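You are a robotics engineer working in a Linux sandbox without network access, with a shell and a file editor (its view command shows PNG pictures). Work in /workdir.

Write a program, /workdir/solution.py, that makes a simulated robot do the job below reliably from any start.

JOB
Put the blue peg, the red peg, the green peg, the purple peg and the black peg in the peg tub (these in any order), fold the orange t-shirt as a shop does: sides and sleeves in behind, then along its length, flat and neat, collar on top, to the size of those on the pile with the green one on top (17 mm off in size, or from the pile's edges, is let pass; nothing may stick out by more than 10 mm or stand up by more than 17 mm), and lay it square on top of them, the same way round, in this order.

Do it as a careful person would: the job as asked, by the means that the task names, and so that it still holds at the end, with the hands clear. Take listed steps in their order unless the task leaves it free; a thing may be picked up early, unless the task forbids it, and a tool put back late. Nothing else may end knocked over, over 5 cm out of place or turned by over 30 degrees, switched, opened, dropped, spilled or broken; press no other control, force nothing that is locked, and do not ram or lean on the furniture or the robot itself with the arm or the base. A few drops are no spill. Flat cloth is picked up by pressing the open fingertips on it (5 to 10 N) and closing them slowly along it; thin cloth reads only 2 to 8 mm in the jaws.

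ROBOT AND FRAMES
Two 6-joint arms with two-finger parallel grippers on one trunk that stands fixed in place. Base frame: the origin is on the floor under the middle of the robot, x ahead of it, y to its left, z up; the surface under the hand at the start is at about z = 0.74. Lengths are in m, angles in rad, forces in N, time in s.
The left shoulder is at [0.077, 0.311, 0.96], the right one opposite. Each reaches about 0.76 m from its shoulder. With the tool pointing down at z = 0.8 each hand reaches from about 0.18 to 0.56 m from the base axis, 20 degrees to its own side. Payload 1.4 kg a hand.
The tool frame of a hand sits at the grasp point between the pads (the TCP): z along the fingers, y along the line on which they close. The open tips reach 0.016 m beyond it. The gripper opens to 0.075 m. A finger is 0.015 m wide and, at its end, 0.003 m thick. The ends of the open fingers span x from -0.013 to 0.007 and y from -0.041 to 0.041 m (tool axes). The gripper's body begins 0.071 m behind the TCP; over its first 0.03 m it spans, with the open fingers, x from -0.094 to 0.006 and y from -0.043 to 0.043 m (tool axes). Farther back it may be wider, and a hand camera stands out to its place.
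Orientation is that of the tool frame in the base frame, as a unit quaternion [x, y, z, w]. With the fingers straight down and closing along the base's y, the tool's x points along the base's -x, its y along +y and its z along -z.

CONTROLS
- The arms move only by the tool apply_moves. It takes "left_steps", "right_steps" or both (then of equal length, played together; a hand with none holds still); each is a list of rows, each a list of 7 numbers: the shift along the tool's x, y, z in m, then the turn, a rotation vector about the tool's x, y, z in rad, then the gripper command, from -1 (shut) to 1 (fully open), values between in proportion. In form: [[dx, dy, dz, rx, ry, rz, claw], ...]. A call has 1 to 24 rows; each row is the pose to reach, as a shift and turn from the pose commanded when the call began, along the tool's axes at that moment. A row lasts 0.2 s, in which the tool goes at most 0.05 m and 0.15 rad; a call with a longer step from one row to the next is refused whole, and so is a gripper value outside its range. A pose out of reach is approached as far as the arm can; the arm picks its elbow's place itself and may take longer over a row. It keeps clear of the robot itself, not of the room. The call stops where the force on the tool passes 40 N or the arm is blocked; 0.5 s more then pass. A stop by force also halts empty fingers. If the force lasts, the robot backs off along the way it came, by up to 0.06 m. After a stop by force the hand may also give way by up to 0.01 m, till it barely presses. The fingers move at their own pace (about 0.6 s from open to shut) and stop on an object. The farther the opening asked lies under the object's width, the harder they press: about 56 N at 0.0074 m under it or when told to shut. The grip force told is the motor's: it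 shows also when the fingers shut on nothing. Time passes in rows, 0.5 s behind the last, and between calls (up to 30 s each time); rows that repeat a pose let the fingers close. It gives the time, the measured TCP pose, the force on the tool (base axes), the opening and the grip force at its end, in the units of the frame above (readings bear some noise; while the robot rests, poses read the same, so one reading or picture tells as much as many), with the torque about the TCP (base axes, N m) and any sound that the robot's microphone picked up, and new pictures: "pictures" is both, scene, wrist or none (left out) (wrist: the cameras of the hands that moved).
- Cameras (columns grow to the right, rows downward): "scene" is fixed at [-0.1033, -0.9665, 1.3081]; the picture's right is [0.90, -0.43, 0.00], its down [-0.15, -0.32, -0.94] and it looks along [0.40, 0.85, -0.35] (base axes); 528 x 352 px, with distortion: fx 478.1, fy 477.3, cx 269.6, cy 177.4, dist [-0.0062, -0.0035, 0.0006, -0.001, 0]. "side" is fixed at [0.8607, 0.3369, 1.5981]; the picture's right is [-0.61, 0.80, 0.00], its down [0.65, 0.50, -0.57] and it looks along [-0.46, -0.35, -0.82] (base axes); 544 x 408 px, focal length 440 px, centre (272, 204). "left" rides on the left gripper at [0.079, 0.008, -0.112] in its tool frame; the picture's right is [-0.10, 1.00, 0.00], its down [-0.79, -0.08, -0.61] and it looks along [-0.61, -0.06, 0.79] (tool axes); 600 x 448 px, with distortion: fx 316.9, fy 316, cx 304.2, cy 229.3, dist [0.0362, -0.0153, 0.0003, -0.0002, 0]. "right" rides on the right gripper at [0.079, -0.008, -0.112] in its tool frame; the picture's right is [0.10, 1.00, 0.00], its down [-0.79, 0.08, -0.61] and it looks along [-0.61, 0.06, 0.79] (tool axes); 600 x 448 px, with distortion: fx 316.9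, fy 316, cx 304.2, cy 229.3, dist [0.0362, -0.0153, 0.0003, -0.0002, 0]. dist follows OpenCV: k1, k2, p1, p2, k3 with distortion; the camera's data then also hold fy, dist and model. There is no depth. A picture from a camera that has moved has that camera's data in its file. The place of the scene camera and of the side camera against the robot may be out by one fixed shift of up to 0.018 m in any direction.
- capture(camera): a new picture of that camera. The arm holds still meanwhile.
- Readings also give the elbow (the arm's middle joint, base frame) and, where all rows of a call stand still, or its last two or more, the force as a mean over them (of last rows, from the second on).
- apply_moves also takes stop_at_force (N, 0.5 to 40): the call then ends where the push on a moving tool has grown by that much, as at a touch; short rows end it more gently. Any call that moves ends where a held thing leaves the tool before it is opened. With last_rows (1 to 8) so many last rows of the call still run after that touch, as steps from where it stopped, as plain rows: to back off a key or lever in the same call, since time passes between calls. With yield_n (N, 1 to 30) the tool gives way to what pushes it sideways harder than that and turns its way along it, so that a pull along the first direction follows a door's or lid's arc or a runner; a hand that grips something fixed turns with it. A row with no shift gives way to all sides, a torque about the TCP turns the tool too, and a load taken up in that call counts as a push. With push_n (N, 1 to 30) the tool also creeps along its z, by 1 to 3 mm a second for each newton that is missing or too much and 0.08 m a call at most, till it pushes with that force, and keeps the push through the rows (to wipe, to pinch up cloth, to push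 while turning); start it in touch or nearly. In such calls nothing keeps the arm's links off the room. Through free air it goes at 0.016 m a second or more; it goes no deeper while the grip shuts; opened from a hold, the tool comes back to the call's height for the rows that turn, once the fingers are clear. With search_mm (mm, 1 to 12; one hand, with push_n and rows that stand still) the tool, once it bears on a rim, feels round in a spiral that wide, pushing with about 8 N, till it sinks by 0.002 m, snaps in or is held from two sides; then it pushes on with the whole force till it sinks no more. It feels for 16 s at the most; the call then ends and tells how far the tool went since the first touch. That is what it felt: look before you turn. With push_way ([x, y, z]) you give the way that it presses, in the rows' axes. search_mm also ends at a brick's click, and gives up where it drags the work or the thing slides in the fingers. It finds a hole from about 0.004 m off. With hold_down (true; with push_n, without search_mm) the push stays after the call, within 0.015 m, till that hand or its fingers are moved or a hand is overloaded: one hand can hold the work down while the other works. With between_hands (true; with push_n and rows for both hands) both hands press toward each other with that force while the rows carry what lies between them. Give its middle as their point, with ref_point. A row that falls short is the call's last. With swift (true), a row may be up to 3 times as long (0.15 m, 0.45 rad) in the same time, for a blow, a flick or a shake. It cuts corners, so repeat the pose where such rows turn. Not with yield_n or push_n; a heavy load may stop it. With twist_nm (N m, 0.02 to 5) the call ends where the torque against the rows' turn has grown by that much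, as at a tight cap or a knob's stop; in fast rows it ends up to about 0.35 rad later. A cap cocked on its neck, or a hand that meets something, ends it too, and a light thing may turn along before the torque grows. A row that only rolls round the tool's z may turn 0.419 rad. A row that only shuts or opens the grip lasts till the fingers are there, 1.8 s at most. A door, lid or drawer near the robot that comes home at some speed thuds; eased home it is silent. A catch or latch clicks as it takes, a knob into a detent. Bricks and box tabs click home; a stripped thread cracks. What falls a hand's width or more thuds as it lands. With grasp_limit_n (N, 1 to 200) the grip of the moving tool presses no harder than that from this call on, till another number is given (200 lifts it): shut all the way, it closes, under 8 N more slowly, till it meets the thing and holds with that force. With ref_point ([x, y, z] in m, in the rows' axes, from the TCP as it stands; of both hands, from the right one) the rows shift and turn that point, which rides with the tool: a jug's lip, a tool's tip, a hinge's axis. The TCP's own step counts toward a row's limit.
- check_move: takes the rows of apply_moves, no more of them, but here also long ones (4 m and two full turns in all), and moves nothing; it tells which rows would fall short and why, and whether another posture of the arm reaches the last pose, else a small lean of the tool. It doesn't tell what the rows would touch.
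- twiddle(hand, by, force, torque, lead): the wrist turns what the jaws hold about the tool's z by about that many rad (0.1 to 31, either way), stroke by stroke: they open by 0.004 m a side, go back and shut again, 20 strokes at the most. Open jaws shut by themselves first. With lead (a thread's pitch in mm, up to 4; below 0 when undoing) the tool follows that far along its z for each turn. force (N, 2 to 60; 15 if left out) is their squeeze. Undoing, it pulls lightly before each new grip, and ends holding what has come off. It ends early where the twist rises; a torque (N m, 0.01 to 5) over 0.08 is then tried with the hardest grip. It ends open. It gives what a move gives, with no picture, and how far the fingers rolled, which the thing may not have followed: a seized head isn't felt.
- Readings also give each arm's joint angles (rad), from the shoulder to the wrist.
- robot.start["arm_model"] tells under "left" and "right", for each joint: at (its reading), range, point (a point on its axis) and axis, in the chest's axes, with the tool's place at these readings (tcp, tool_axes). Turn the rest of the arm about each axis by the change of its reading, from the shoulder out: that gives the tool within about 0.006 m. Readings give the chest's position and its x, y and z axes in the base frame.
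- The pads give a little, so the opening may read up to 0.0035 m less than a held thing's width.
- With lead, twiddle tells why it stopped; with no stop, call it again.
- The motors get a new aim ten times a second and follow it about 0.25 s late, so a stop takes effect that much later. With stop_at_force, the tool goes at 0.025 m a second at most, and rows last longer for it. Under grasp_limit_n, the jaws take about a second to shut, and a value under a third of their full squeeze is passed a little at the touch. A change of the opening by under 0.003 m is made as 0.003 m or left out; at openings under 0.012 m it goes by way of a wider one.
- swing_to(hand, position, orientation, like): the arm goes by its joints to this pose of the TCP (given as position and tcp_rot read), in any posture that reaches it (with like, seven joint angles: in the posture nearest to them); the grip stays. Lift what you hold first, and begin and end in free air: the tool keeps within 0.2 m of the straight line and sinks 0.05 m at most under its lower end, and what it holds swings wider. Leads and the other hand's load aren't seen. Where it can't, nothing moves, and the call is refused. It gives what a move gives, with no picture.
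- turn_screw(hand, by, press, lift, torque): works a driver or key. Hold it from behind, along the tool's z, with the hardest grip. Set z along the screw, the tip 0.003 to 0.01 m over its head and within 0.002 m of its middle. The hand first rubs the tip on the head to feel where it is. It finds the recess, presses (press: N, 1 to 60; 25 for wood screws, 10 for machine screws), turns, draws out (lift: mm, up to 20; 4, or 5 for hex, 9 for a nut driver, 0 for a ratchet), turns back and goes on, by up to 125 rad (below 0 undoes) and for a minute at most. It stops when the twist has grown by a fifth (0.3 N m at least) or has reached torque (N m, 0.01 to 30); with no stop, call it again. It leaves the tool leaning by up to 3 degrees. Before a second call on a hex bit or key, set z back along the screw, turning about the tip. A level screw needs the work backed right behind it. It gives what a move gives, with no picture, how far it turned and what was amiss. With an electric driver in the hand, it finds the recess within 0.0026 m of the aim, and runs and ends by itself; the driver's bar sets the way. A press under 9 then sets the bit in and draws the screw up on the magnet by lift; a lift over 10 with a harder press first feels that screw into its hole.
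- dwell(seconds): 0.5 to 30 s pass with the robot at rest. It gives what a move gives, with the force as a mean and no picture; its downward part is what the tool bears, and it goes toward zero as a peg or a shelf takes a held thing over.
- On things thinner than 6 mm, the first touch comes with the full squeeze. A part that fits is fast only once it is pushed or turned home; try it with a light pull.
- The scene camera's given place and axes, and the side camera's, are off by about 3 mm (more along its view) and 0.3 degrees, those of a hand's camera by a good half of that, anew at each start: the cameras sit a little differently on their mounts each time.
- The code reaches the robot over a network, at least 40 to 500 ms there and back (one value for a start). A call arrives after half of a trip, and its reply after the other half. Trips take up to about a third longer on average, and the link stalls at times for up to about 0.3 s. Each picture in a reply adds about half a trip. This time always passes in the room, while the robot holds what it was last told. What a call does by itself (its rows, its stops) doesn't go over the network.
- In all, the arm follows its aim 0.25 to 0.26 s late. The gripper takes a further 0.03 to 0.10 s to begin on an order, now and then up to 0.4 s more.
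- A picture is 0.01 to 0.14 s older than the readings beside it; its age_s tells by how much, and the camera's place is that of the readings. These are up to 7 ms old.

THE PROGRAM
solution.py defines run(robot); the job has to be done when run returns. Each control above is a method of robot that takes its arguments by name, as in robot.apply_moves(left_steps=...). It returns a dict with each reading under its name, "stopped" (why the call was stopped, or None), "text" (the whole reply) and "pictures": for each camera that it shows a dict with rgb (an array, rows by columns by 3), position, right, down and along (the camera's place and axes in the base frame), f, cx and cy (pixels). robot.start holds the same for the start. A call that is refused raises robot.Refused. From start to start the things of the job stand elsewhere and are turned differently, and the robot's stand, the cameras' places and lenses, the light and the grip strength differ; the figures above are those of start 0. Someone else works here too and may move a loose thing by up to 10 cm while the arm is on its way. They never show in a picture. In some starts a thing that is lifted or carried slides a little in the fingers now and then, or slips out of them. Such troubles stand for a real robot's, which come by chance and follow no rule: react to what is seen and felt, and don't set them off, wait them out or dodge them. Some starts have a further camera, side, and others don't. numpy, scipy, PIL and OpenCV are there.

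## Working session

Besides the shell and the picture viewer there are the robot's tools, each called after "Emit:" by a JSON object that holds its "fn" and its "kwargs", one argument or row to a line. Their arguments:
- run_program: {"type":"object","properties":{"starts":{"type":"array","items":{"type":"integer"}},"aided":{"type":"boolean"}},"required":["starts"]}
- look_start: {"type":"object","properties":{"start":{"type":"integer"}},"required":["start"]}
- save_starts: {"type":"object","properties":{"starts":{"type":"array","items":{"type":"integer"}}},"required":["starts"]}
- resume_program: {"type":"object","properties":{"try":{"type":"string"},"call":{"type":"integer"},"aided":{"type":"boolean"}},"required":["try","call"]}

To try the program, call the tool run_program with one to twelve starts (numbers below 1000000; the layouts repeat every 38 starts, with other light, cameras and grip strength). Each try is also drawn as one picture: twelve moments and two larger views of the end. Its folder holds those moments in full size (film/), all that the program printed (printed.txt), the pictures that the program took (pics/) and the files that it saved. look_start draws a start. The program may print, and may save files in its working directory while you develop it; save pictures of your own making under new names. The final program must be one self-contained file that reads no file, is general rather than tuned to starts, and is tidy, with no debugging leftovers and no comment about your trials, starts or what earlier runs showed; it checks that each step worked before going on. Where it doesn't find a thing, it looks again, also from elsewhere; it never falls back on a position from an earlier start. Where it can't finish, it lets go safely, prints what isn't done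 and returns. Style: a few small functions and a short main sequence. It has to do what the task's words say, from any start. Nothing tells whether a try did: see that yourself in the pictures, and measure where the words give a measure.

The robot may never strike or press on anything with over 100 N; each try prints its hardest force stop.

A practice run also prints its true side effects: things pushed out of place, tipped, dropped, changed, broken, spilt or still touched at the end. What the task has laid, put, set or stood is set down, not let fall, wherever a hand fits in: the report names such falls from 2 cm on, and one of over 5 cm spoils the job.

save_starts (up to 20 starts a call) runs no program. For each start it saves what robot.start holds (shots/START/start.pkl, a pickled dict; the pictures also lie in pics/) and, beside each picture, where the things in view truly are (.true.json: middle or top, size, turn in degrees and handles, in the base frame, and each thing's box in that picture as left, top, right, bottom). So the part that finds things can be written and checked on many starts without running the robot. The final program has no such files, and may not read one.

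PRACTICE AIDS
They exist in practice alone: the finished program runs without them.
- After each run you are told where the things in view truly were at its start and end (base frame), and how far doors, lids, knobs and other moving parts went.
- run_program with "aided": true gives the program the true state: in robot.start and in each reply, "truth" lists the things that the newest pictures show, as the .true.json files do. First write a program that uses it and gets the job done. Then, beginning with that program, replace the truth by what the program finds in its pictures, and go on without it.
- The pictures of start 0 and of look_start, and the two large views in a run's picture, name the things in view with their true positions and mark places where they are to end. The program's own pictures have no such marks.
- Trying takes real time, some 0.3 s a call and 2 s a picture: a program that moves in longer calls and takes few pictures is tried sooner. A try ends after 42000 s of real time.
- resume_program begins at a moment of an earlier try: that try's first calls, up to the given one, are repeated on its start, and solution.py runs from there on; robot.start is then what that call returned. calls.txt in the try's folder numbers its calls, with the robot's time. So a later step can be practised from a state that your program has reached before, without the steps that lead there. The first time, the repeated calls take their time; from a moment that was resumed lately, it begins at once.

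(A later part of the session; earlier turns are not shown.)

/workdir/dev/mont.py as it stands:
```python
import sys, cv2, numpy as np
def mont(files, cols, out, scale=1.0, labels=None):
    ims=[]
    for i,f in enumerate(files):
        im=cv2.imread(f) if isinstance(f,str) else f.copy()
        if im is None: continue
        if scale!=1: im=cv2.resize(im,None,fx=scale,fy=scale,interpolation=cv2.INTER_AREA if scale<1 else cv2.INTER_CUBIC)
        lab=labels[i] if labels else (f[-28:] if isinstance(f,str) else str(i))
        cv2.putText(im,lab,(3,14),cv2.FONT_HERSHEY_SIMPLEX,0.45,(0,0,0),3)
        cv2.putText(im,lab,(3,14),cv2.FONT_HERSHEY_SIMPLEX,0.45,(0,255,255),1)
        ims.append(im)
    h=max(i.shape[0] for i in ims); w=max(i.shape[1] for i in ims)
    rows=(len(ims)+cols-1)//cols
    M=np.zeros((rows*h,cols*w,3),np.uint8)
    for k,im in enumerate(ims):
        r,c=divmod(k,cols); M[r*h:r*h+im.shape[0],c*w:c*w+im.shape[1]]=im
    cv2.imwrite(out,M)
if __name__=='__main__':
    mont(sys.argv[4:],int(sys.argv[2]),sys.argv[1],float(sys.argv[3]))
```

```bash
cd /workdir; python3 dev/mont.py dev/a.png 4 0.9 $(for n in 36 74 112 150 188 226 264 302 340; do ls runs/006_start$n/o*.jpg; done); cut -c1-175 runs/006_start112/dev.txt; grep -h calib runs/006*/dev.txt | cut -c1-150; grep -h shut runs/006*/dev.txt | cut -c1-170
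```

```text
[  3.9|  10] #2 survey r tip [ 0.3187 -0.1829  1.032 ] err [ 1.2 -2.4  2. ] [ 0.3 -0.2  0. ] F [ 0.1  0.9 -0.1] open 0.075
[  6.5|  19] #4 survey r tip [ 0.4633 -0.0384  0.9495] err [ 5.8  2.1 -0.5] [ 0.5 -1.3  0.1] F [-5.4 -2.7 -2.8] open 0.075
[  9.4|  29] #6 survey r tip [ 0.3366 -0.2822  0.8565] err [-0.9 -1.7 -3.5] [-0.1  0.5 -0. ] F [ 2.9  0.7 -1.4] open 0.075
[ 12.0|  37] #8 survey r tip [ 0.4755 -0.3381  0.9609] err [-2.   2.4  0.9] [ 0.1  0.  -0. ] F [-5.3  0.1 -1.6] open 0.075
[ 12.0|  39] variant 2 calib [-15.3863  -7.0934   1.6007] 0.5391571214131581 [ 0.395  -0.1161 -0.0897  3.9422  0.2299 -3.922 ]
[ 15.4|  55] #10 hover r tip [ 0.5453 -0.4079  0.7538] err [-8.1 -0.4 -3.2] [ 0.   1.5 -0.6] F [-6.2  1.2  0.9] open 0.0262
[ 16.9| 109] #11 touch r tip [ 0.5555 -0.4089  0.7455] err [ 2.2 -1.4  3.5] [-0.3 -0.5 -0.1] F [ 2.9 -0.6  8.7] open 0.0262
[ 23.4| 477] #13 shut r tip [ 0.5554 -0.408   0.745 ] err [ 2.1 -0.5  3. ] [-0.  -0.6 -0. ] F [-1.9  1.3  9.1] open 0.0026
[ 28.0| 622] #15 laid r tip [ 0.5409 -0.1531  0.7538] err [-5.3  0.5 -0.2] [0.1 0.8 0.1] F [-7.2 -1.6  0.7] open 0.0024
[ 32.1| 673] cuff [[0.259, -0.279, 0.746], [0.264, -0.017, 0.742], [0.607, 0.06, 0.742], [0.535, -0.192, 0.762]] [0.69, -0.193, 0.742] 0.777
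[ 35.6| 680] #21 hover r tip [ 0.2617 -0.3446  0.7557] err [-6.8 -0.7 -1.3] [-0.1  1.3  0. ] F [0.4 0.7 1.5] open 0.0258
[ 37.1| 684] #22 touch r tip [ 0.2619 -0.3436  0.741 ] err [-6.6  0.4 -1. ] [-0.2  1.2  0.2] F [-1.  -0.5 11.1] open 0.0254
[ 38.9| 689] #24 shut r tip [ 0.2627 -0.3433  0.7411] err [-5.8  0.6 -0.9] [0.2 0.9 0.1] F [ 1.1 -0.2 10.5] open 0.0
[ 41.7| 702] #26 laid r tip [ 0.257  -0.2313  0.749 ] err [-8.4  1.6 -5. ] [ 0.1  1.3 -0.2] F [-0.6 -0.9  1.3] open 0.0
[ 45.4| 726] hem [[0.259, -0.279, 0.746], [0.264, -0.017, 0.742], [0.607, 0.06, 0.742], [0.535, -0.192, 0.762]] [0.69, -0.193, 0.742] 0.777
[ 12.0|  39] variant 2 calib [-15.3863  -7.0934   1.6007] 0.5391571214131581 [ 0.395  -0.1161 -0.0897  3.9422  0.2299 -3.922 ]
[ 11.7|  35] variant 3 calib [-18.5249  -8.3799   1.1526] 0.5544999474764442 [ 0.5267  0.3034  0.0438  3.9269  0.71   -3.2248]
[ 10.8|  33] variant 4 calib [-18.6261  -6.1876   1.3209] 0.6038905753989429 [ 0.3286  0.0156  0.4485  3.6091  0.0971 -3.9172]
[ 11.8|  37] variant 5 calib [-14.3769  -8.6027   1.5062] 0.4971630348380971 [ 0.3809  0.1273  0.0422  3.9117  0.1752 -4.0548]
[ 12.7|  41] variant 6 calib [-15.5992  -9.7524   1.6073] 0.4699177927771989 [ 0.4578  0.1267  0.0181  4.0188  0.4363 -3.7425]
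[ 11.6|  36] variant 7 calib [-16.3849 -10.203    1.2704] 0.5088389523038125 [ 0.5398  0.1138 -0.0516  4.0768  0.7048 -3.3503]
[ 11.3|  39] variant 8 calib [-13.7409  -7.3033   1.5953] 0.5121866681125694 [ 0.4169 -0.254   0.0298  4.0436  0.2548 -4.0788]
[ 13.3|  40] variant 0 calib [-15.8532  -7.9127   1.3915] 0.46599850627894024 [ 0.4321  0.2393  0.1107  3.7922  0.3027 -4.0586]
[ 11.9|  35] variant 1 calib [-16.3537  -6.7407   1.4203] 0.48382898969748744 [ 0.4398  0.1216  0.2443  3.6117  0.3981 -3.7595]
[ 23.4| 477] #13 shut r tip [ 0.5554 -0.408   0.745 ] err [ 2.1 -0.5  3. ] [-0.  -0.6 -0. ] F [-1.9  1.3  9.1] open 0.0026
[ 38.9| 689] #24 shut r tip [ 0.2627 -0.3433  0.7411] err [-5.8  0.6 -0.9] [0.2 0.9 0.1] F [ 1.1 -0.2 10.5] open 0.0
[ 23.6| 460] #13 shut r tip [ 0.2594 -0.3419  0.7415] err [-5.4  3.5 -0.5] [ 0.9  0.8 -0.2] F [ 0.7 -0.4 11.3] open 0.0023
[ 42.4| 802] #24 shut r tip [ 0.5477 -0.4086  0.7411] err [-1.6  2.2 -0.9] [ 0.8  0.1 -0.4] F [-1.8 -0.2  8.1] open 0.0027
[ 21.6| 474] #13 shut r tip [ 0.5363 -0.4077  0.7415] err [-13.6   4.   -0.5] [ 1.2  2.7 -0. ] F [-5.2  1.7  7.9] open 0.0017
[ 36.8| 704] #24 shut r tip [ 0.2596 -0.3463  0.7394] err [-5.7  0.8 -2.6] [ 0.2  1.  -0.1] F [ 0.  -0.4  8.9] open 0.0
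[ 23.3| 431] #13 shut r tip [ 0.4563 -0.3383  0.741 ] err [-0.8  2.2 -1. ] [ 1.  -0.   0.4] F [-0.1  0.7  9.7] open 0.0019
[ 20.5| 227] #13 shut r tip [ 0.556  -0.4099  0.744 ] err [ 2.9 -1.8  2. ] [ 0.  -1.1  0.1] F [0.2 0.6 6.7] open 0.0
[ 37.5| 522] #24 shut r tip [ 0.2691 -0.3505  0.7415] err [ 0.9 -5.9 -0.5] [-1.3  0.1 -0.5] F [-1.  -2.6 11.5] open 0.0
[ 18.6| 200] #13 shut r tip [ 0.5087 -0.3893  0.7416] err [-1.8 -0.6 -0.4] [ 0.   0.2 -0.1] F [-4.   1.   6.6] open 0.0027
[ 33.6| 555] #24 shut r tip [ 0.3008 -0.3488  0.7402] err [-3.8 -0.5 -1.8] [-0.2  0.7 -0.3] F [1.8 1.2 8.5] open 0.0
[ 23.4| 406] #13 shut r tip [ 0.5874 -0.4237  0.7474] err [-3.1  3.5  5.4] [0.9 0.3 0.3] F [ 4.5 -1.5 11.7] open 0.0025
[ 39.4| 673] #24 shut r tip [ 0.2838 -0.3496  0.7416] err [-4.5  0.1 -0.4] [0.1 0.7 0.2] F [ 0.3 -0.3 10.1] open 0.0
```

View /workdir/dev/a.png

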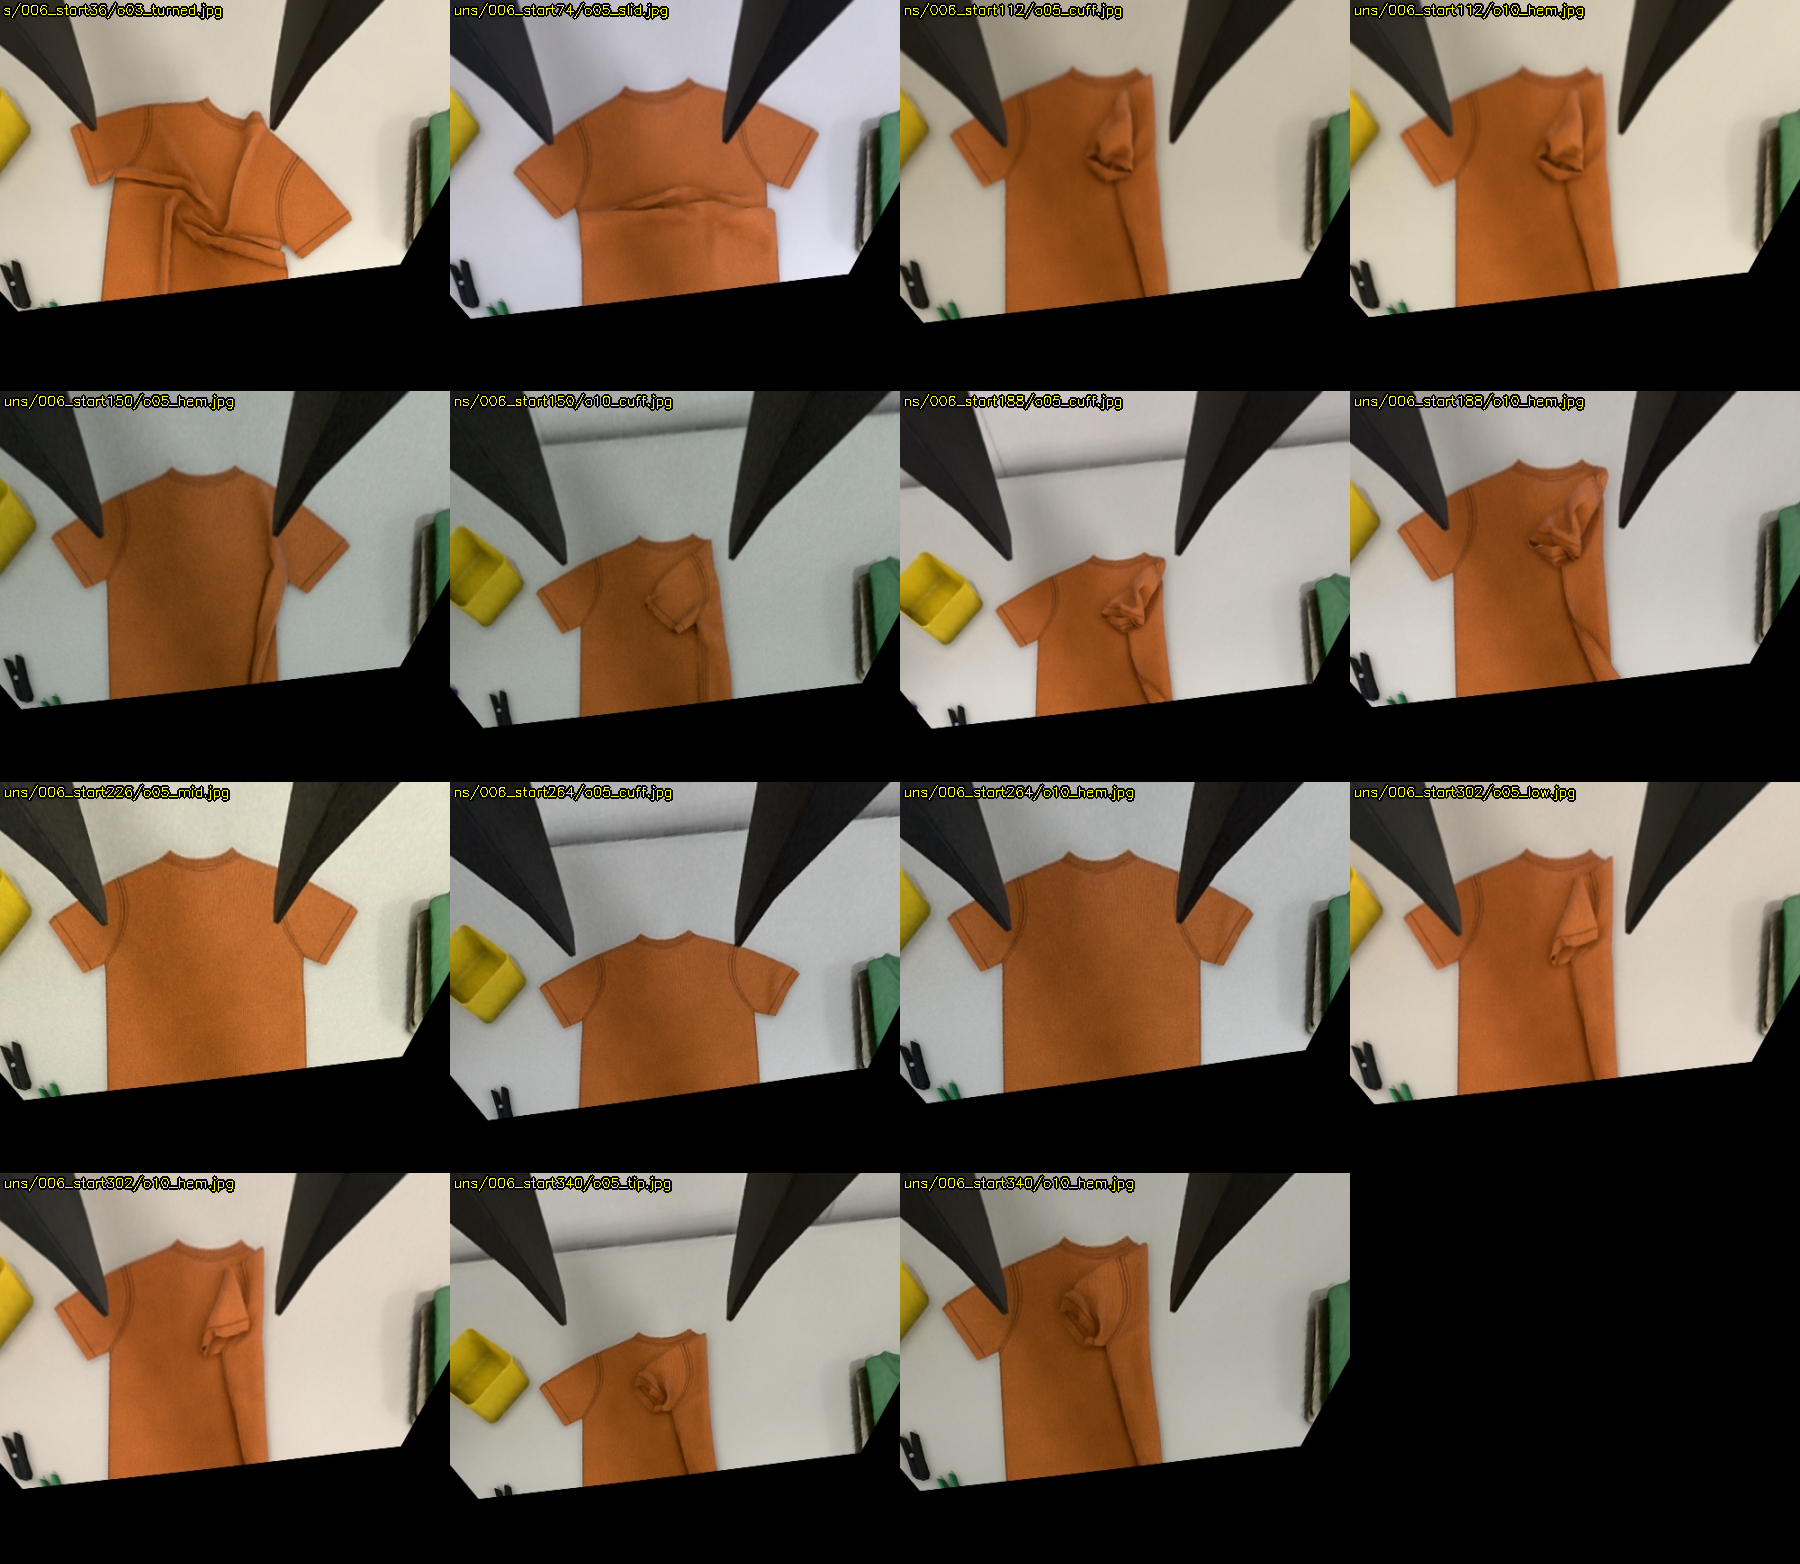

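```bash
cd /workdir && ls dev runs | head -80 && cat dev/base.py
```

```text
dev:
a.png
b.png
base.py
c1.py
c2.py
c3.py
c4.py
c5.py
cal.pkl
cal.py
e1.py
e2.py
fake.py
geo.py
half.npy
harness.py
kin.py
kin0.py
lib0.py
mont.py
o.png
scene0.png
side0.png
side1.png
t1.py
x1.py
x_common.py

runs:
003_start2
004_start2
005_start12
005_start16
005_start2
005_start24
005_start28
005_start9
006_start112
006_start150
006_start188
006_start226
006_start264
006_start302
006_start340
006_start36
006_start74
import numpy as np
import cv2
from scipy.optimize import least_squares
from scipy.spatial.transform import Rotation

rad = np.radians
TABLE = 0.74
UP = np.array([0.0, 0.0, 1.0])
TIP = np.array([-0.003, 0.0, 0.016])            # middle of the fingertips, tool frame
JOINTS = [0, 1, 3, 4, 5, 6]                     # the readings that belong to real joints
DEAD_BAND = rad([0.3, 1.25, 1.05, 1.35, 0.75, 1.05])   # how far friction makes each joint trail
STIFFNESS = np.array([80.0, 80.0, 80.0, 10.0, 10.0, 10.0])
OPEN = 0.075


class Failed(Exception):
    pass


def rot(v):
    return cv2.Rodrigues(np.asarray(v, float))[0]


def rotvec(R):
    return Rotation.from_matrix(R).as_rotvec()


def heading(a):
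    return np.array([np.cos(a), np.sin(a), 0.0])


def angle(v):
    return np.arctan2(v[1], v[0])


def wrap(a, period=2 * np.pi):
    return (a + period / 2) % period - period / 2


def at(p, z):
    return np.array([p[0], p[1], z])


def pointing(yaw, tilt=0.0, side=0.0):
    """Fingers down and closing across the heading yaw; tilt swings the tips along it, side to its left."""
    return rot(yaw * UP) @ rot([side, 0, 0]) @ rot([0, -tilt, 0]) @ np.diag([-1.0, 1.0, -1.0])


class Arm:
    """Kinematics of one arm. Poses are those of the fingertips, corrected for the joints' offsets."""

    def __init__(self, start, name):
        model, chest = start["arm_model"][name], np.array(start["chest position"])
        self.name = name
        self.home = np.array(model["at"])[JOINTS]
        self.limits = np.array(model["range"])[JOINTS]
        self.points = np.array(model["point"])[JOINTS] + chest
        self.axes = np.array(model["axis"])[JOINTS]
        self.axes /= np.linalg.norm(self.axes, axis=1, keepdims=True)
        self.tcp = np.array(model["tcp"]) + chest
        self.frame = Rotation.from_matrix(np.array(model["tool_axes"]).T).as_matrix()
        self.offset, self.mount = np.zeros(6), np.zeros(6)
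        self.trail = np.zeros(6)
        self.read(start)
        self.sync()
        self.gap = OPEN if self.opening > 0.012 else 0.0

    def read(self, reply):
        self.q = np.array(reply[self.name + "_joint angles"])[JOINTS]
        self.opening = reply[self.name + "_opening"]
        self.force = np.array(reply[self.name + "_contact_force"])
        self.reading = (np.array(reply[self.name + "_position"]),
                        Rotation.from_quat(reply[self.name + "_tcp_rot"]).as_matrix())

    def sync(self):
        self.command, self.aim, self.wanted = self.reading, self.q + self.offset, self.q
        self.trail = np.zeros(6)

    def chain(self, q):
        """Fingertip pose and Jacobian."""
        R, t, points, axes = np.eye(3), np.zeros(3), np.empty((6, 3)), np.empty((6, 3))
        for j in range(6):
            points[j], axes[j] = R @ self.points[j] + t, R @ self.axes[j]
            turn = rot(self.axes[j] * (q[j] - self.home[j]))
            t = t + R @ (self.points[j] - turn @ self.points[j])
            R = R @ turn
        tip = R @ (self.tcp + self.frame @ TIP) + t
        return tip, R @ self.frame, np.vstack([np.cross(axes, tip - points).T, axes.T])

    def pose(self):
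        return self.chain(self.q + self.offset)[:2]

    def goal(self):
        return self.chain(self.aim)[:2]

    def bearing(self, p):
        return angle(np.asarray(p)[:2] - self.points[0, :2])

    def span(self, p):
        return np.linalg.norm(np.asarray(p)[:2] - self.points[0, :2])

    def solve(self, p, R, q=None, margin=0.07):
        """Joint angles for a pose, and by how much they miss it."""
        if q is None:
            a = self.bearing(p)
            roll = wrap(angle(R[:, 1]) - np.pi / 2 - a)
            q = np.array([a * self.axes[0, 2], 0.8, 1.2, 1.0, 1.57, roll * self.axes[5, 2]])
        low, high = self.limits[:, 0] + margin, self.limits[:, 1] - margin
        low[2] = max(low[2], 0.40)
        for _ in range(30):
            q = np.clip(q, low, high)
            tip, frame, J = self.chain(q)
            miss = np.r_[p - tip, 0.15 * cv2.Rodrigues(R @ frame.T)[0].ravel()]
            J[3:] *= 0.15
            push = J.T @ miss
            J[:, ((q <= low) & (push < 0)) | ((q >= high) & (push > 0))] = 0
            step = np.linalg.solve(J.T @ J + 1e-4 * np.eye(6), J.T @ miss)
            if np.abs(step).max() < 3e-4:
                break
            q = q + step * min(1.0, 0.5 / np.abs(step).max())
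        return np.clip(q, low, high), np.linalg.norm(miss)

    def reaches(self, p, R):
        return self.solve(p, R, margin=0.12)[1] < 1e-3

    def line(self, p, R=None, gap=None, press=0.0, pace=0.03):
        """Steps (joints, gap, press) along a straight line from the last planned pose."""
        p0, R0 = self.goal()
        turn = rotvec(R0.T @ (R0 if R is None else R))
        count = int(max(1, np.ceil(np.linalg.norm(p - p0) / pace), np.ceil(np.linalg.norm(turn) / 0.11)))
        self.gap = self.gap if gap is None else gap
        steps = []
        for s in np.arange(1, count + 1) / count:
            self.aim = self.solve(p0 + s * (p - p0), R0 @ rot(s * turn), self.aim)[0]
            steps.append((self.aim, self.gap, press))
        return steps

    def swing(self, p, R, gap=None):
        """Steps through joint space, which cannot run into a joint's limit."""
        q0, self.aim = self.aim, self.solve(p, R)[0]
        self.gap = self.gap if gap is None else gap
        p0, R0 = self.chain(q0)[:2]
        count = int(max(np.linalg.norm(p - p0) / 0.04, np.abs(self.aim - q0).max() / 0.13)) + 1
        steps = []
        for s in np.arange(1, count + 1) / count:
            q = q0 + s * (self.aim - q0)
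            tip, frame = self.chain(q)[:2]
            floor = p0[2] + s * (p[2] - p0[2])
            steps.append((q if tip[2] > floor - 0.005 else self.solve(at(tip, floor), frame, q)[0], self.gap, 0.0))
        return steps

    def stay(self, count=1, gap=None, press=0.0):
        self.gap = self.gap if gap is None else gap
        return [(self.aim, self.gap, press)] * count

    def commands(self, steps):
        """TCP commands that lead the joints by their friction and add the wanted downward push."""
        out, last = [], self.command
        before = self.wanted if steps[0][2] else self.q
        for q, gap, press in steps:
            want = q - self.offset
            self.trail = np.clip(self.trail + (want - before) / rad(0.25), -1, 1)
            before = self.wanted = want
            load = -press * self.chain(q)[2][2] / STIFFNESS
            q_cmd = np.clip(want + DEAD_BAND * self.trail + load, self.limits[:, 0] + 0.01, self.limits[:, 1] - 0.01)
            tip, R = self.chain(q_cmd)[:2]
            p, turn = tip - R @ TIP, rotvec(last[1].T @ R)
            count = int(max(np.linalg.norm(p - last[0]) / 0.049, np.linalg.norm(turn) / 0.148)) + 1
            for s in np.arange(1, count + 1) / count:
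                out.append((last[0] + s * (p - last[0]), last[1] @ rot(s * turn), 2 * gap / OPEN - 1))
            last = p, R
        return out


class Picture:
    """One camera picture with its place, corrected by the arm's calibration for a hand camera."""

    def __init__(self, data, arm=None):
        self.rgb, self.arm = data["rgb"], arm
        self.K = np.array([[data["f"], 0, data["cx"]], [0, data.get("fy", data["f"]), data["cy"]], [0, 0, 1.0]])
        self.dist = np.array(data.get("dist", np.zeros(5)), float)
        self.told = np.array(data["position"], float), np.array([data["right"], data["down"], data["along"]]).T
        if arm:
            self.q = arm.q
            tip, R = arm.chain(self.q)[:2]
            self.local = R.T @ (self.told[0] - tip), R.T @ self.told[1]

    def place(self, offset=None, mount=None):
        if not self.arm:
            return self.told
        offset, mount = (self.arm.offset, self.arm.mount) if offset is None else (offset, mount)
        tip, R = self.arm.chain(self.q + offset)[:2]
        return tip + R @ (self.local[0] + mount[:3]), R @ rot(mount[3:]) @ self.local[1]

    def rays(self, pixels):
        flat = cv2.undistortPoints(np.asarray(pixels, float).reshape(-1, 1, 2), self.K, self.dist)[:, 0]
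        rays = np.c_[flat, np.ones(len(flat))]
        return rays / np.linalg.norm(rays, axis=1, keepdims=True)

    def ground(self, pixels, z):
        c, R = self.place()
        d = self.rays(pixels) @ R.T
        return c + d * ((z - c[2]) / np.minimum(d[:, 2], -1e-3))[:, None]

    def project(self, points):
        c, R = self.place()
        local = (np.atleast_2d(points) - c) @ R
        flat = local[:, :2] / np.maximum(local[:, 2:], 1e-4)
        r2 = (flat ** 2).sum(1, keepdims=True)
        pixels = flat * (1 + self.dist[0] * r2 + self.dist[1] * r2 ** 2) * self.K.diagonal()[:2] + self.K[:2, 2]
        return np.where(r2 < 2, pixels, -1e4)


class Rig:
    """Both arms and their cameras."""

    def __init__(self, robot):
        self.robot = robot
        self.left, self.right = Arm(robot.start, "left"), Arm(robot.start, "right")
        self.arms = {"left": self.left, "right": self.right}

    def move(self, plans, **options):
        """Plays a list of steps for one arm or both; tells whether they ran to their end."""
        rows = {arm: arm.commands(steps) for arm, steps in plans.items()}
        count = max(map(len, rows.values()))
        rows = {arm: r + r[-1:] * (count - len(r)) for arm, r in rows.items()}
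        size = -(-count // -(-count // 24))
        for i in range(0, count, size):
            args = {}
            for arm, r in rows.items():
                p0, R0 = arm.command
                args[arm.name + "_steps"] = [[*(R0.T @ (p - p0)).tolist(), *rotvec(R0.T @ R).tolist(), float(claw)]
                                             for p, R, claw in r[i:i + size]]
                arm.command = r[i:i + size][-1][:2]
            reply = self.robot.apply_moves(**args, **options)
            for arm in self.arms.values():
                arm.read(reply)
            if reply["stopped"]:
                for arm in rows:
                    arm.sync()
                return False
        return True

    def look(self, name):
        return Picture(self.robot.capture(camera=name)["pictures"][name], self.arms.get(name))


# The shirt's outline as it lies open: distance from the hem, and from the middle line.
HALF = np.array([[0.0, 0.166], [0.267, 0.166], [0.2505, 0.2045], [0.3444, 0.2615], [0.4028, 0.1653],
                 [0.4424, 0.0674], [0.4536, 0.0543], [0.4428, 0.0311], [0.439, 0.0]])
OUTLINE = np.vstack([HALF, HALF[-2::-1] * [1, -1]])
CLOTH = TABLE + 0.002


def placed(pose, points, z=CLOTH):
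    """Points given in the frame of a pose (x, y, yaw), in the base frame."""
    points = np.asarray(points, float)
    origin = np.array([pose[0], pose[1], z])
    return origin + points[..., :1] * heading(pose[2]) + points[..., 1:2] * heading(pose[2] + np.pi / 2)


def local(pose, points):
    d = np.asarray(points)[..., :2] - np.asarray(pose[:2])
    return np.stack([d @ heading(pose[2])[:2], d @ heading(pose[2] + np.pi / 2)[:2]], -1)


def is_orange(rgb):
    r, g, b = np.moveaxis(rgb.astype(np.float32) + 1, -1, 0)
    hue = (g - b) / np.maximum(r - b, 1)
    return (r - b > 0.42 * r) & (hue > 0.15) & (hue < 0.55) & (r > 70)


def shirt_edge(pic, every=6):
    """Pixels at which orange cloth meets bare table."""
    smooth = cv2.GaussianBlur(pic.rgb.astype(np.float32), (0, 0), 0.8)
    mask = cv2.morphologyEx(is_orange(smooth).astype(np.uint8), cv2.MORPH_OPEN, np.ones((3, 3)))
    found, across = [np.zeros((0, 2))], np.arange(-5, 7.01, 0.5)
    for c in cv2.findContours(mask, cv2.RETR_EXTERNAL, cv2.CHAIN_APPROX_NONE)[0]:
        if cv2.contourArea(c) < 1500:
            continue
        c = c[:, 0].astype(np.float32)
        t = np.roll(c, -4, 0) - np.roll(c, 4, 0)
        n = (np.c_[-t[:, 1], t[:, 0]] / (np.linalg.norm(t, axis=1, keepdims=True) + 1e-6))[::every]
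        c = c[::every]
        xy = (c[:, None] + n[:, None] * across[:, None]).astype(np.float32)
        v = cv2.remap(smooth, xy[..., 0], xy[..., 1], cv2.INTER_LINEAR)
        warm = v[..., 0] - v[..., 2]
        ok = (v[:, -1, 2] > 90) & (warm[:, -1] < 0.3 * v[:, -1, 0]) & (warm[:, 0] > 0.42 * v[:, 0, 0] + 10)
        share = np.clip((warm[ok] - warm[ok, -1:]) / np.maximum(warm[ok, :1] - warm[ok, -1:], 1), 0, 1)
        found.append(c[ok] + n[ok] * (across[0] - 0.25 + 0.5 * share.sum(1, keepdims=True)))
    pixels = np.vstack(found)
    if len(pixels):
        pixels = pixels[(pic.rays(pixels) @ pic.place()[1].T)[:, 2] < -0.5]
    return pixels


def nearest_side(points, polygon):
    """For each point, the index of the nearest side of a polygon and the distance to it."""
    d = np.roll(polygon, -1, 0) - polygon
    t = np.clip(((points[:, None] - polygon) * d).sum(2) / (d * d).sum(1), 0, 1)
    gap = np.linalg.norm(points[:, None] - polygon - t[..., None] * d, axis=2)
    return gap.argmin(1), gap.min(1)


def calibrate(pics, shirt):
    """Fits the joint offsets and camera mounts of the arms, and the shirt's pose, to its outline."""
    views = [(p, e, p.rays(e)) for p in pics for e in [shirt_edge(p)] if len(e) > 15]
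    arms = list({p.arm.name: p.arm for p, _, _ in views}.values())
    spread = np.r_[rad([1.0, 0.7, 1.2, 1.8, 2.0, 2.5]), [0.002] * 3, rad([0.3] * 3)]
    tips = {a: np.mean([a.chain(p.q)[2][:3] for p, _, _ in views if p.arm is a], 0) for a in arms}

    def misfit(x, sides):
        corners = placed(x[:3], OUTLINE)
        parts = dict(zip(arms, x[3:].reshape(-1, 12)))
        out = []
        for (pic, _, rays), k in zip(views, sides):
            c, R = pic.place(parts[pic.arm][:6], parts[pic.arm][6:])
            n = np.cross(corners - c, np.roll(corners, -1, 0) - c)
            n /= np.linalg.norm(n, axis=1, keepdims=True)
            out.append(pic.K[0, 0] * (n[k] * (rays @ R.T)).sum(1))
        return np.concatenate(out)

    def cost(x, sides, scale):
        e = misfit(x, sides)
        priors = [np.r_[v / spread, tips[a] @ v[:6] / 0.003] for a, v in zip(arms, x[3:].reshape(-1, 12))]
        return np.concatenate([0.3 * e / (1 + (e / scale) ** 2) ** 0.3] + priors)

    x = np.concatenate([shirt] + [np.r_[a.offset, a.mount] for a in arms])
    for scale in (20, 8, 3, 1.5, 1.5):
        sides = [nearest_side(local(x[:3], p.ground(e, CLOTH)), OUTLINE)[0] for p, e, _ in views]
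        x = least_squares(cost, x, args=(sides, scale), x_scale=0.01, max_nfev=6).x
        for arm, v in zip(arms, x[3:].reshape(-1, 12)):
            arm.aim = arm.aim + v[:6] - arm.offset
            arm.offset, arm.mount = v[:6], v[6:]
    return x[:3], np.median(np.abs(misfit(x, sides)))
```

```bash
cd /workdir && cat dev/harness.py dev/x_common.py dev/x1.py dev/fake.py
```

```text
# ---------------------------------------------------------------- development harness
import os, pickle, time, traceback
np.set_printoptions(precision=4, suppress=True, linewidth=170)
T0 = time.time()
LOGF = []
def say(*a):
    with open('dev.txt', 'a') as f:
        print('[%5.1f|%4.0f]' % (Spy.t, time.time() - T0), *a, file=f)
class Spy:
    t = 0.0
    def __init__(s, robot):
        s.r = robot; s.start = robot.start; s.Refused = robot.Refused; s.n = 0; s.log = []; s.truth = robot.start.get('truth')
    def __getattr__(s, name):
        f = getattr(s.r, name)
        def call(**kw):
            r = f(**kw); s.n += 1
            Spy.t = r.get('t', Spy.t); s.truth = r.get('truth', s.truth)
            if r.get('stopped'): say('STOPPED', s.n, r['stopped'])
            s.log.append((name, kw, {k: v for k, v in r.items() if k != 'pictures'}))
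            return r
        return call
def start_no():
    import re
    m = re.search(r'start(\d+)', os.getcwd()); return int(m.group(1)) if m else 0
def true_thing(robot, name):
    return [t for t in robot.truth if name in t['name']][0]
def true_shirt(robot):
    c = np.array(true_thing(robot, 'orange')['own_corners'])[:, :2]
    v = (c[1] - c[0]) + (c[2] - c[3]); return np.r_[(c[0] + c[1]) / 2, angle(v) - np.pi / 2]
def show(rig, arm, tag=''):
    p, R = arm.pose(); g, G = arm.goal()
    say('#%d' % rig.robot.n, tag, arm.name[0], 'tip', p, 'err', ((p - g) * 1000).round(1), np.degrees(rotvec(R @ G.T)).round(1), 'F', arm.force, 'open', arm.opening)
SNAP = [0]
def snap(rig, name, tag=''):
    pic = rig.look(name); SNAP[0] += 1
    cv2.imwrite('s%02d_%s_%s.jpg' % (SNAP[0], tag, name), pic.rgb[..., ::-1], [1, 93])
    return pic
def ortho(pic, z=0.745, x=(0.15, 0.8), y=(-0.6, 0.15), res=0.0015):
    X, Y = np.meshgrid(np.arange(x[1], x[0], -res), np.arange(y[1], y[0], -res), indexing='ij')
    uv = pic.project(np.c_[X.ravel(), Y.ravel(), np.full(X.size, z)]).reshape(*X.shape, 2).astype(np.float32)
    return cv2.remap(pic.rgb[..., ::-1].copy(), uv[..., 0], uv[..., 1], cv2.INTER_LINEAR)
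def run(robot):
    spy = Spy(robot)
    try:
        experiment(spy)
    except Exception:
        say(traceback.format_exc()); print(traceback.format_exc()[-600:])
    finally:
        pickle.dump((robot.start, spy.log), open('log.pkl', 'wb'))

def survey(rig, arm, sh):
    pics = []
    for uv, z, roll, tilt in [((0.06, 0.0), 1.03, 0, 8), ((0.2, 0.14), 0.95, -60, 10), ((0.08, -0.1), 0.86, 0, -5), ((0.22, -0.16), 0.96, 60, 10)]:
        p = placed(sh, uv, z); a = arm.bearing(p)
        R = pointing(a, rad(tilt)); R = R @ rot([0, 0, -rad(roll)])
        rig.move({arm: arm.swing(p, R) + arm.stay(1)}); show(rig, arm, 'survey')
        pics.append(rig.look(arm.name))
    return pics
def lean(arm, p, yaw, side=0.0, least=0):
    for t in range(least, 50, 5):
        R = pointing(yaw, rad(t), side)
        if arm.reaches(at(p, CLOTH), R) and arm.reaches(at(p, CLOTH + 0.06), R): return R
    raise Failed('reach %s' % p)
def view(rig, arm, sh, tag):
    p = placed(sh, (0.07, 0.0), 1.04)
    rig.move({arm: arm.swing(p, pointing(sh[2], rad(10)), OPEN)})
    pic = snap(rig, arm.name, tag); snap(rig, 'side', tag)
    cv2.imwrite('o%02d_%s.jpg' % (SNAP[0], tag), ortho(pic))
    t = true_thing(rig.robot, 'orange'); say(tag, t['own_corners'], t['neck'], t['top_z'])
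def touch(rig, arm, p, R, gap, press):
    rig.move({arm: arm.swing(at(p, CLOTH + 0.06), R, gap) + arm.line(at(p, CLOTH + 0.015), pace=0.02)}); show(rig, arm, 'hover')
    rig.move({arm: arm.line(at(p, CLOTH), pace=0.008) + arm.stay(2, press=press)}); show(rig, arm, 'touch')

def fold(rig, arm, sh, edge, gap, out=0.004, side=0.0, tag='', line=-0.092, peak=0.7):
    s = np.sign(edge[1]); u = edge[0]
    p = placed(sh, (u, edge[1] - s * (gap / 2 - out)))
    free = abs(edge[1]) - abs(line) - (gap - out)
    end = placed(sh, (u, s * (abs(line) - free + 0.006)))
    R = lean(arm, p, sh[2], -s * side); R1 = lean(arm, end, sh[2], s * side)
    touch(rig, arm, p, R, gap, 4.0); snap(rig, arm.name, tag + 'touch')
    rig.move({arm: arm.stay(1, gap / 2, 4.0) + arm.stay(2, 0.0, 4.0)}); show(rig, arm, 'shut'); snap(rig, arm.name, tag + 'shut')
    h = CLOTH + peak * free + 0.005
    Rm = R @ rot(0.5 * rotvec(R.T @ R1))
    steps = arm.line(at(p + 0.05 * (end - p), CLOTH + 0.012), pace=0.015) + arm.line(at(p + 0.42 * (end - p), h), Rm, pace=0.018) + arm.line(at(p + 0.62 * (end - p), h), pace=0.018) + arm.line(at(end, CLOTH + 0.012), R1, pace=0.018)
    rig.move({arm: steps}); show(rig, arm, 'laid'); snap(rig, arm.name, tag + 'laid')
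    rig.move({arm: arm.stay(1, 0.035) + arm.line(at(end + 0.015 * (end - p) / np.linalg.norm(end - p), CLOTH + 0.06), pace=0.02)})
    view(rig, arm, sh, tag)

def experiment(robot):
    rig = Rig(robot); arm = rig.right; k = (start_no() - 36) // 38
    rig.move({rig.left: rig.left.swing(np.array([0.25, 0.36, 1.0]), pointing(0))})
    sh0 = true_shirt(robot)
    sh, e = calibrate(survey(rig, arm, sh0), sh0); say('variant', k, 'calib', (sh - sh0) * [1000, 1000, 57.3], e, np.degrees(arm.offset))
    cuff, hem = (0.305, -0.2375), (0.022, -0.166)
    if k == 0:
        p = placed(sh, (0.23, 0)); R = pointing(sh[2] + rad(20))
        touch(rig, arm, p, R, OPEN, 3.0)
        rig.move({arm: arm.line(p + [-0.03, 0.0, 0], pointing(sh[2] - rad(40)), press=3.0, pace=0.015) + arm.stay(1, press=3.0)}); show(rig, arm, 'slid'); snap(rig, 'right', 'slid')
        rig.move({arm: arm.line(at(arm.goal()[0], 0.8))}); view(rig, arm, sh, 'turned')
    if k == 1:
        p = placed(sh, (0.15, 0)); R = pointing(sh[2])
        touch(rig, arm, p, R, OPEN, 3.0)
        for d in ([-0.1, 0, 0], [0.03, 0, 0], [0.03, -0.06, 0]):
            rig.move({arm: arm.line(p + d, press=3.0, pace=0.015) + arm.stay(1, press=3.0)}); show(rig, arm, 'slid'); snap(rig, 'side', 'slid')
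        rig.move({arm: arm.line(at(arm.goal()[0], 0.8))}); view(rig, arm, sh, 'slid')
    if k == 2: fold(rig, arm, sh, cuff, 0.026, tag='cuff'); fold(rig, arm, sh, hem, 0.026, tag='hem')
    if k == 3: fold(rig, arm, sh, hem, 0.026, tag='hem'); fold(rig, arm, sh, cuff, 0.026, tag='cuff')
    if k == 4: fold(rig, arm, sh, cuff, 0.018, tag='cuff'); fold(rig, arm, sh, hem, 0.018, tag='hem')
    if k == 5: fold(rig, arm, sh, (0.21, -0.166), 0.026, tag='mid')
    if k == 6: fold(rig, arm, sh, cuff, 0.03, side=rad(30), tag='cuff'); fold(rig, arm, sh, hem, 0.03, side=rad(30), tag='hem')
    if k == 7: fold(rig, arm, sh, (0.265, -0.213), 0.026, tag='low'); fold(rig, arm, sh, (0.06, -0.166), 0.022, tag='hem')
    if k == 8: fold(rig, arm, sh, (0.34, -0.258), 0.026, tag='tip'); fold(rig, arm, sh, (0.04, -0.166), 0.03, out=0.012, tag='hem')
"""Kinematic stand-in for the robot, to catch slips in the code before a real try."""
import sys, pickle, json, glob, os, numpy as np
from scipy.spatial.transform import Rotation
src=open('/workdir/solution.py').read(); G={}; exec(compile(src,'solution.py','exec'),G)
class Fake:
    class Refused(Exception): pass
    def __init__(s,n):
        s.start=pickle.load(open(f'/workdir/shots/{n%38}/start.pkl','rb')); T={}
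        for f in glob.glob(f'/workdir/shots/{n%38}/pics/*.true.json'):
            for t in json.load(open(f))['things']: T[t['name']]=t
        s.start['truth']=list(T.values()); s.T=T
        s.arms={h:G['Arm'](s.start,h) for h in('left','right')}; s.r={k:v for k,v in s.start.items() if k!='pictures'}
        s.loc={h:G['Picture'](s.start['pictures'][h],s.arms[h]).local for h in s.arms}
    def apply_moves(s,**kw):
        for h,a in s.arms.items():
            rows=kw.get(h+'_steps')
            if rows is None: continue
            assert 1<=len(rows)<=24; p0,R0=a.command; last=np.zeros(3),np.eye(3)
            for r in rows:
                d,R=np.array(r[:3]),G['rot'](r[3:6]); assert np.linalg.norm(d-last[0])<=0.05 and np.linalg.norm(G['rotvec'](last[1].T@R))<=0.15 and -1<=r[6]<=1; last=d,R
                p,R=p0+R0@d,R0@R; a.aim,m=a.solve(p+R@G['TIP'],R,a.aim,0.0)
                if m>0.012: print('miss',h,p,round(m,4))
            a.command=p,R; q=np.zeros(7); q[G['JOINTS']]=a.aim; a.q=a.aim
            s.r.update({h+'_joint angles':list(q),h+'_position':list(p),h+'_tcp_rot':list(Rotation.from_matrix(R).as_quat()),h+'_opening':max(0.004,(r[6]+1)*0.0375)}); n=len(rows)
        s.r['t']+=0.2*n+0.8
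        return dict(s.r)
    def capture(s,camera):
        d=dict(s.start['pictures'][camera])
        if camera in s.arms:
            a=s.arms[camera]; tip,R=a.chain(a.q)[:2]; c,C=tip+R@s.loc[camera][0],R@s.loc[camera][1]
            d.update(position=c,right=C[:,0],down=C[:,1],along=C[:,2]); pic=G['Picture'](d); cv2=G['cv2']
            v,u=np.mgrid[:448,:600]; X=pic.ground(np.c_[u.ravel(),v.ravel()],0.742)
            l=G['local'](G['true_shirt'](type('o',(),{'truth':s.start['truth']})),X)
            m=np.zeros((1000,1000),np.uint8); cv2.fillPoly(m,[np.int32(np.round(G['OUTLINE']*1000+[200,500]))],1)
            k=cv2.remap(m,np.float32(l[:,0]*1000+200).reshape(448,600),np.float32(l[:,1]*1000+500).reshape(448,600),0)
            d['rgb']=np.where(k[...,None]>0,np.uint8([200,100,40]),np.uint8([210,205,195]))
        return {'pictures':{camera:d},'stopped':None}
for n in map(int,sys.argv[1:]):
    d=f'/tmp/fake_start{n}'; os.system(f'rm -rf {d}; mkdir -p {d}'); os.chdir(d); f=Fake(n); G['run'](f); print(n,'t',round(f.r['t']))
```

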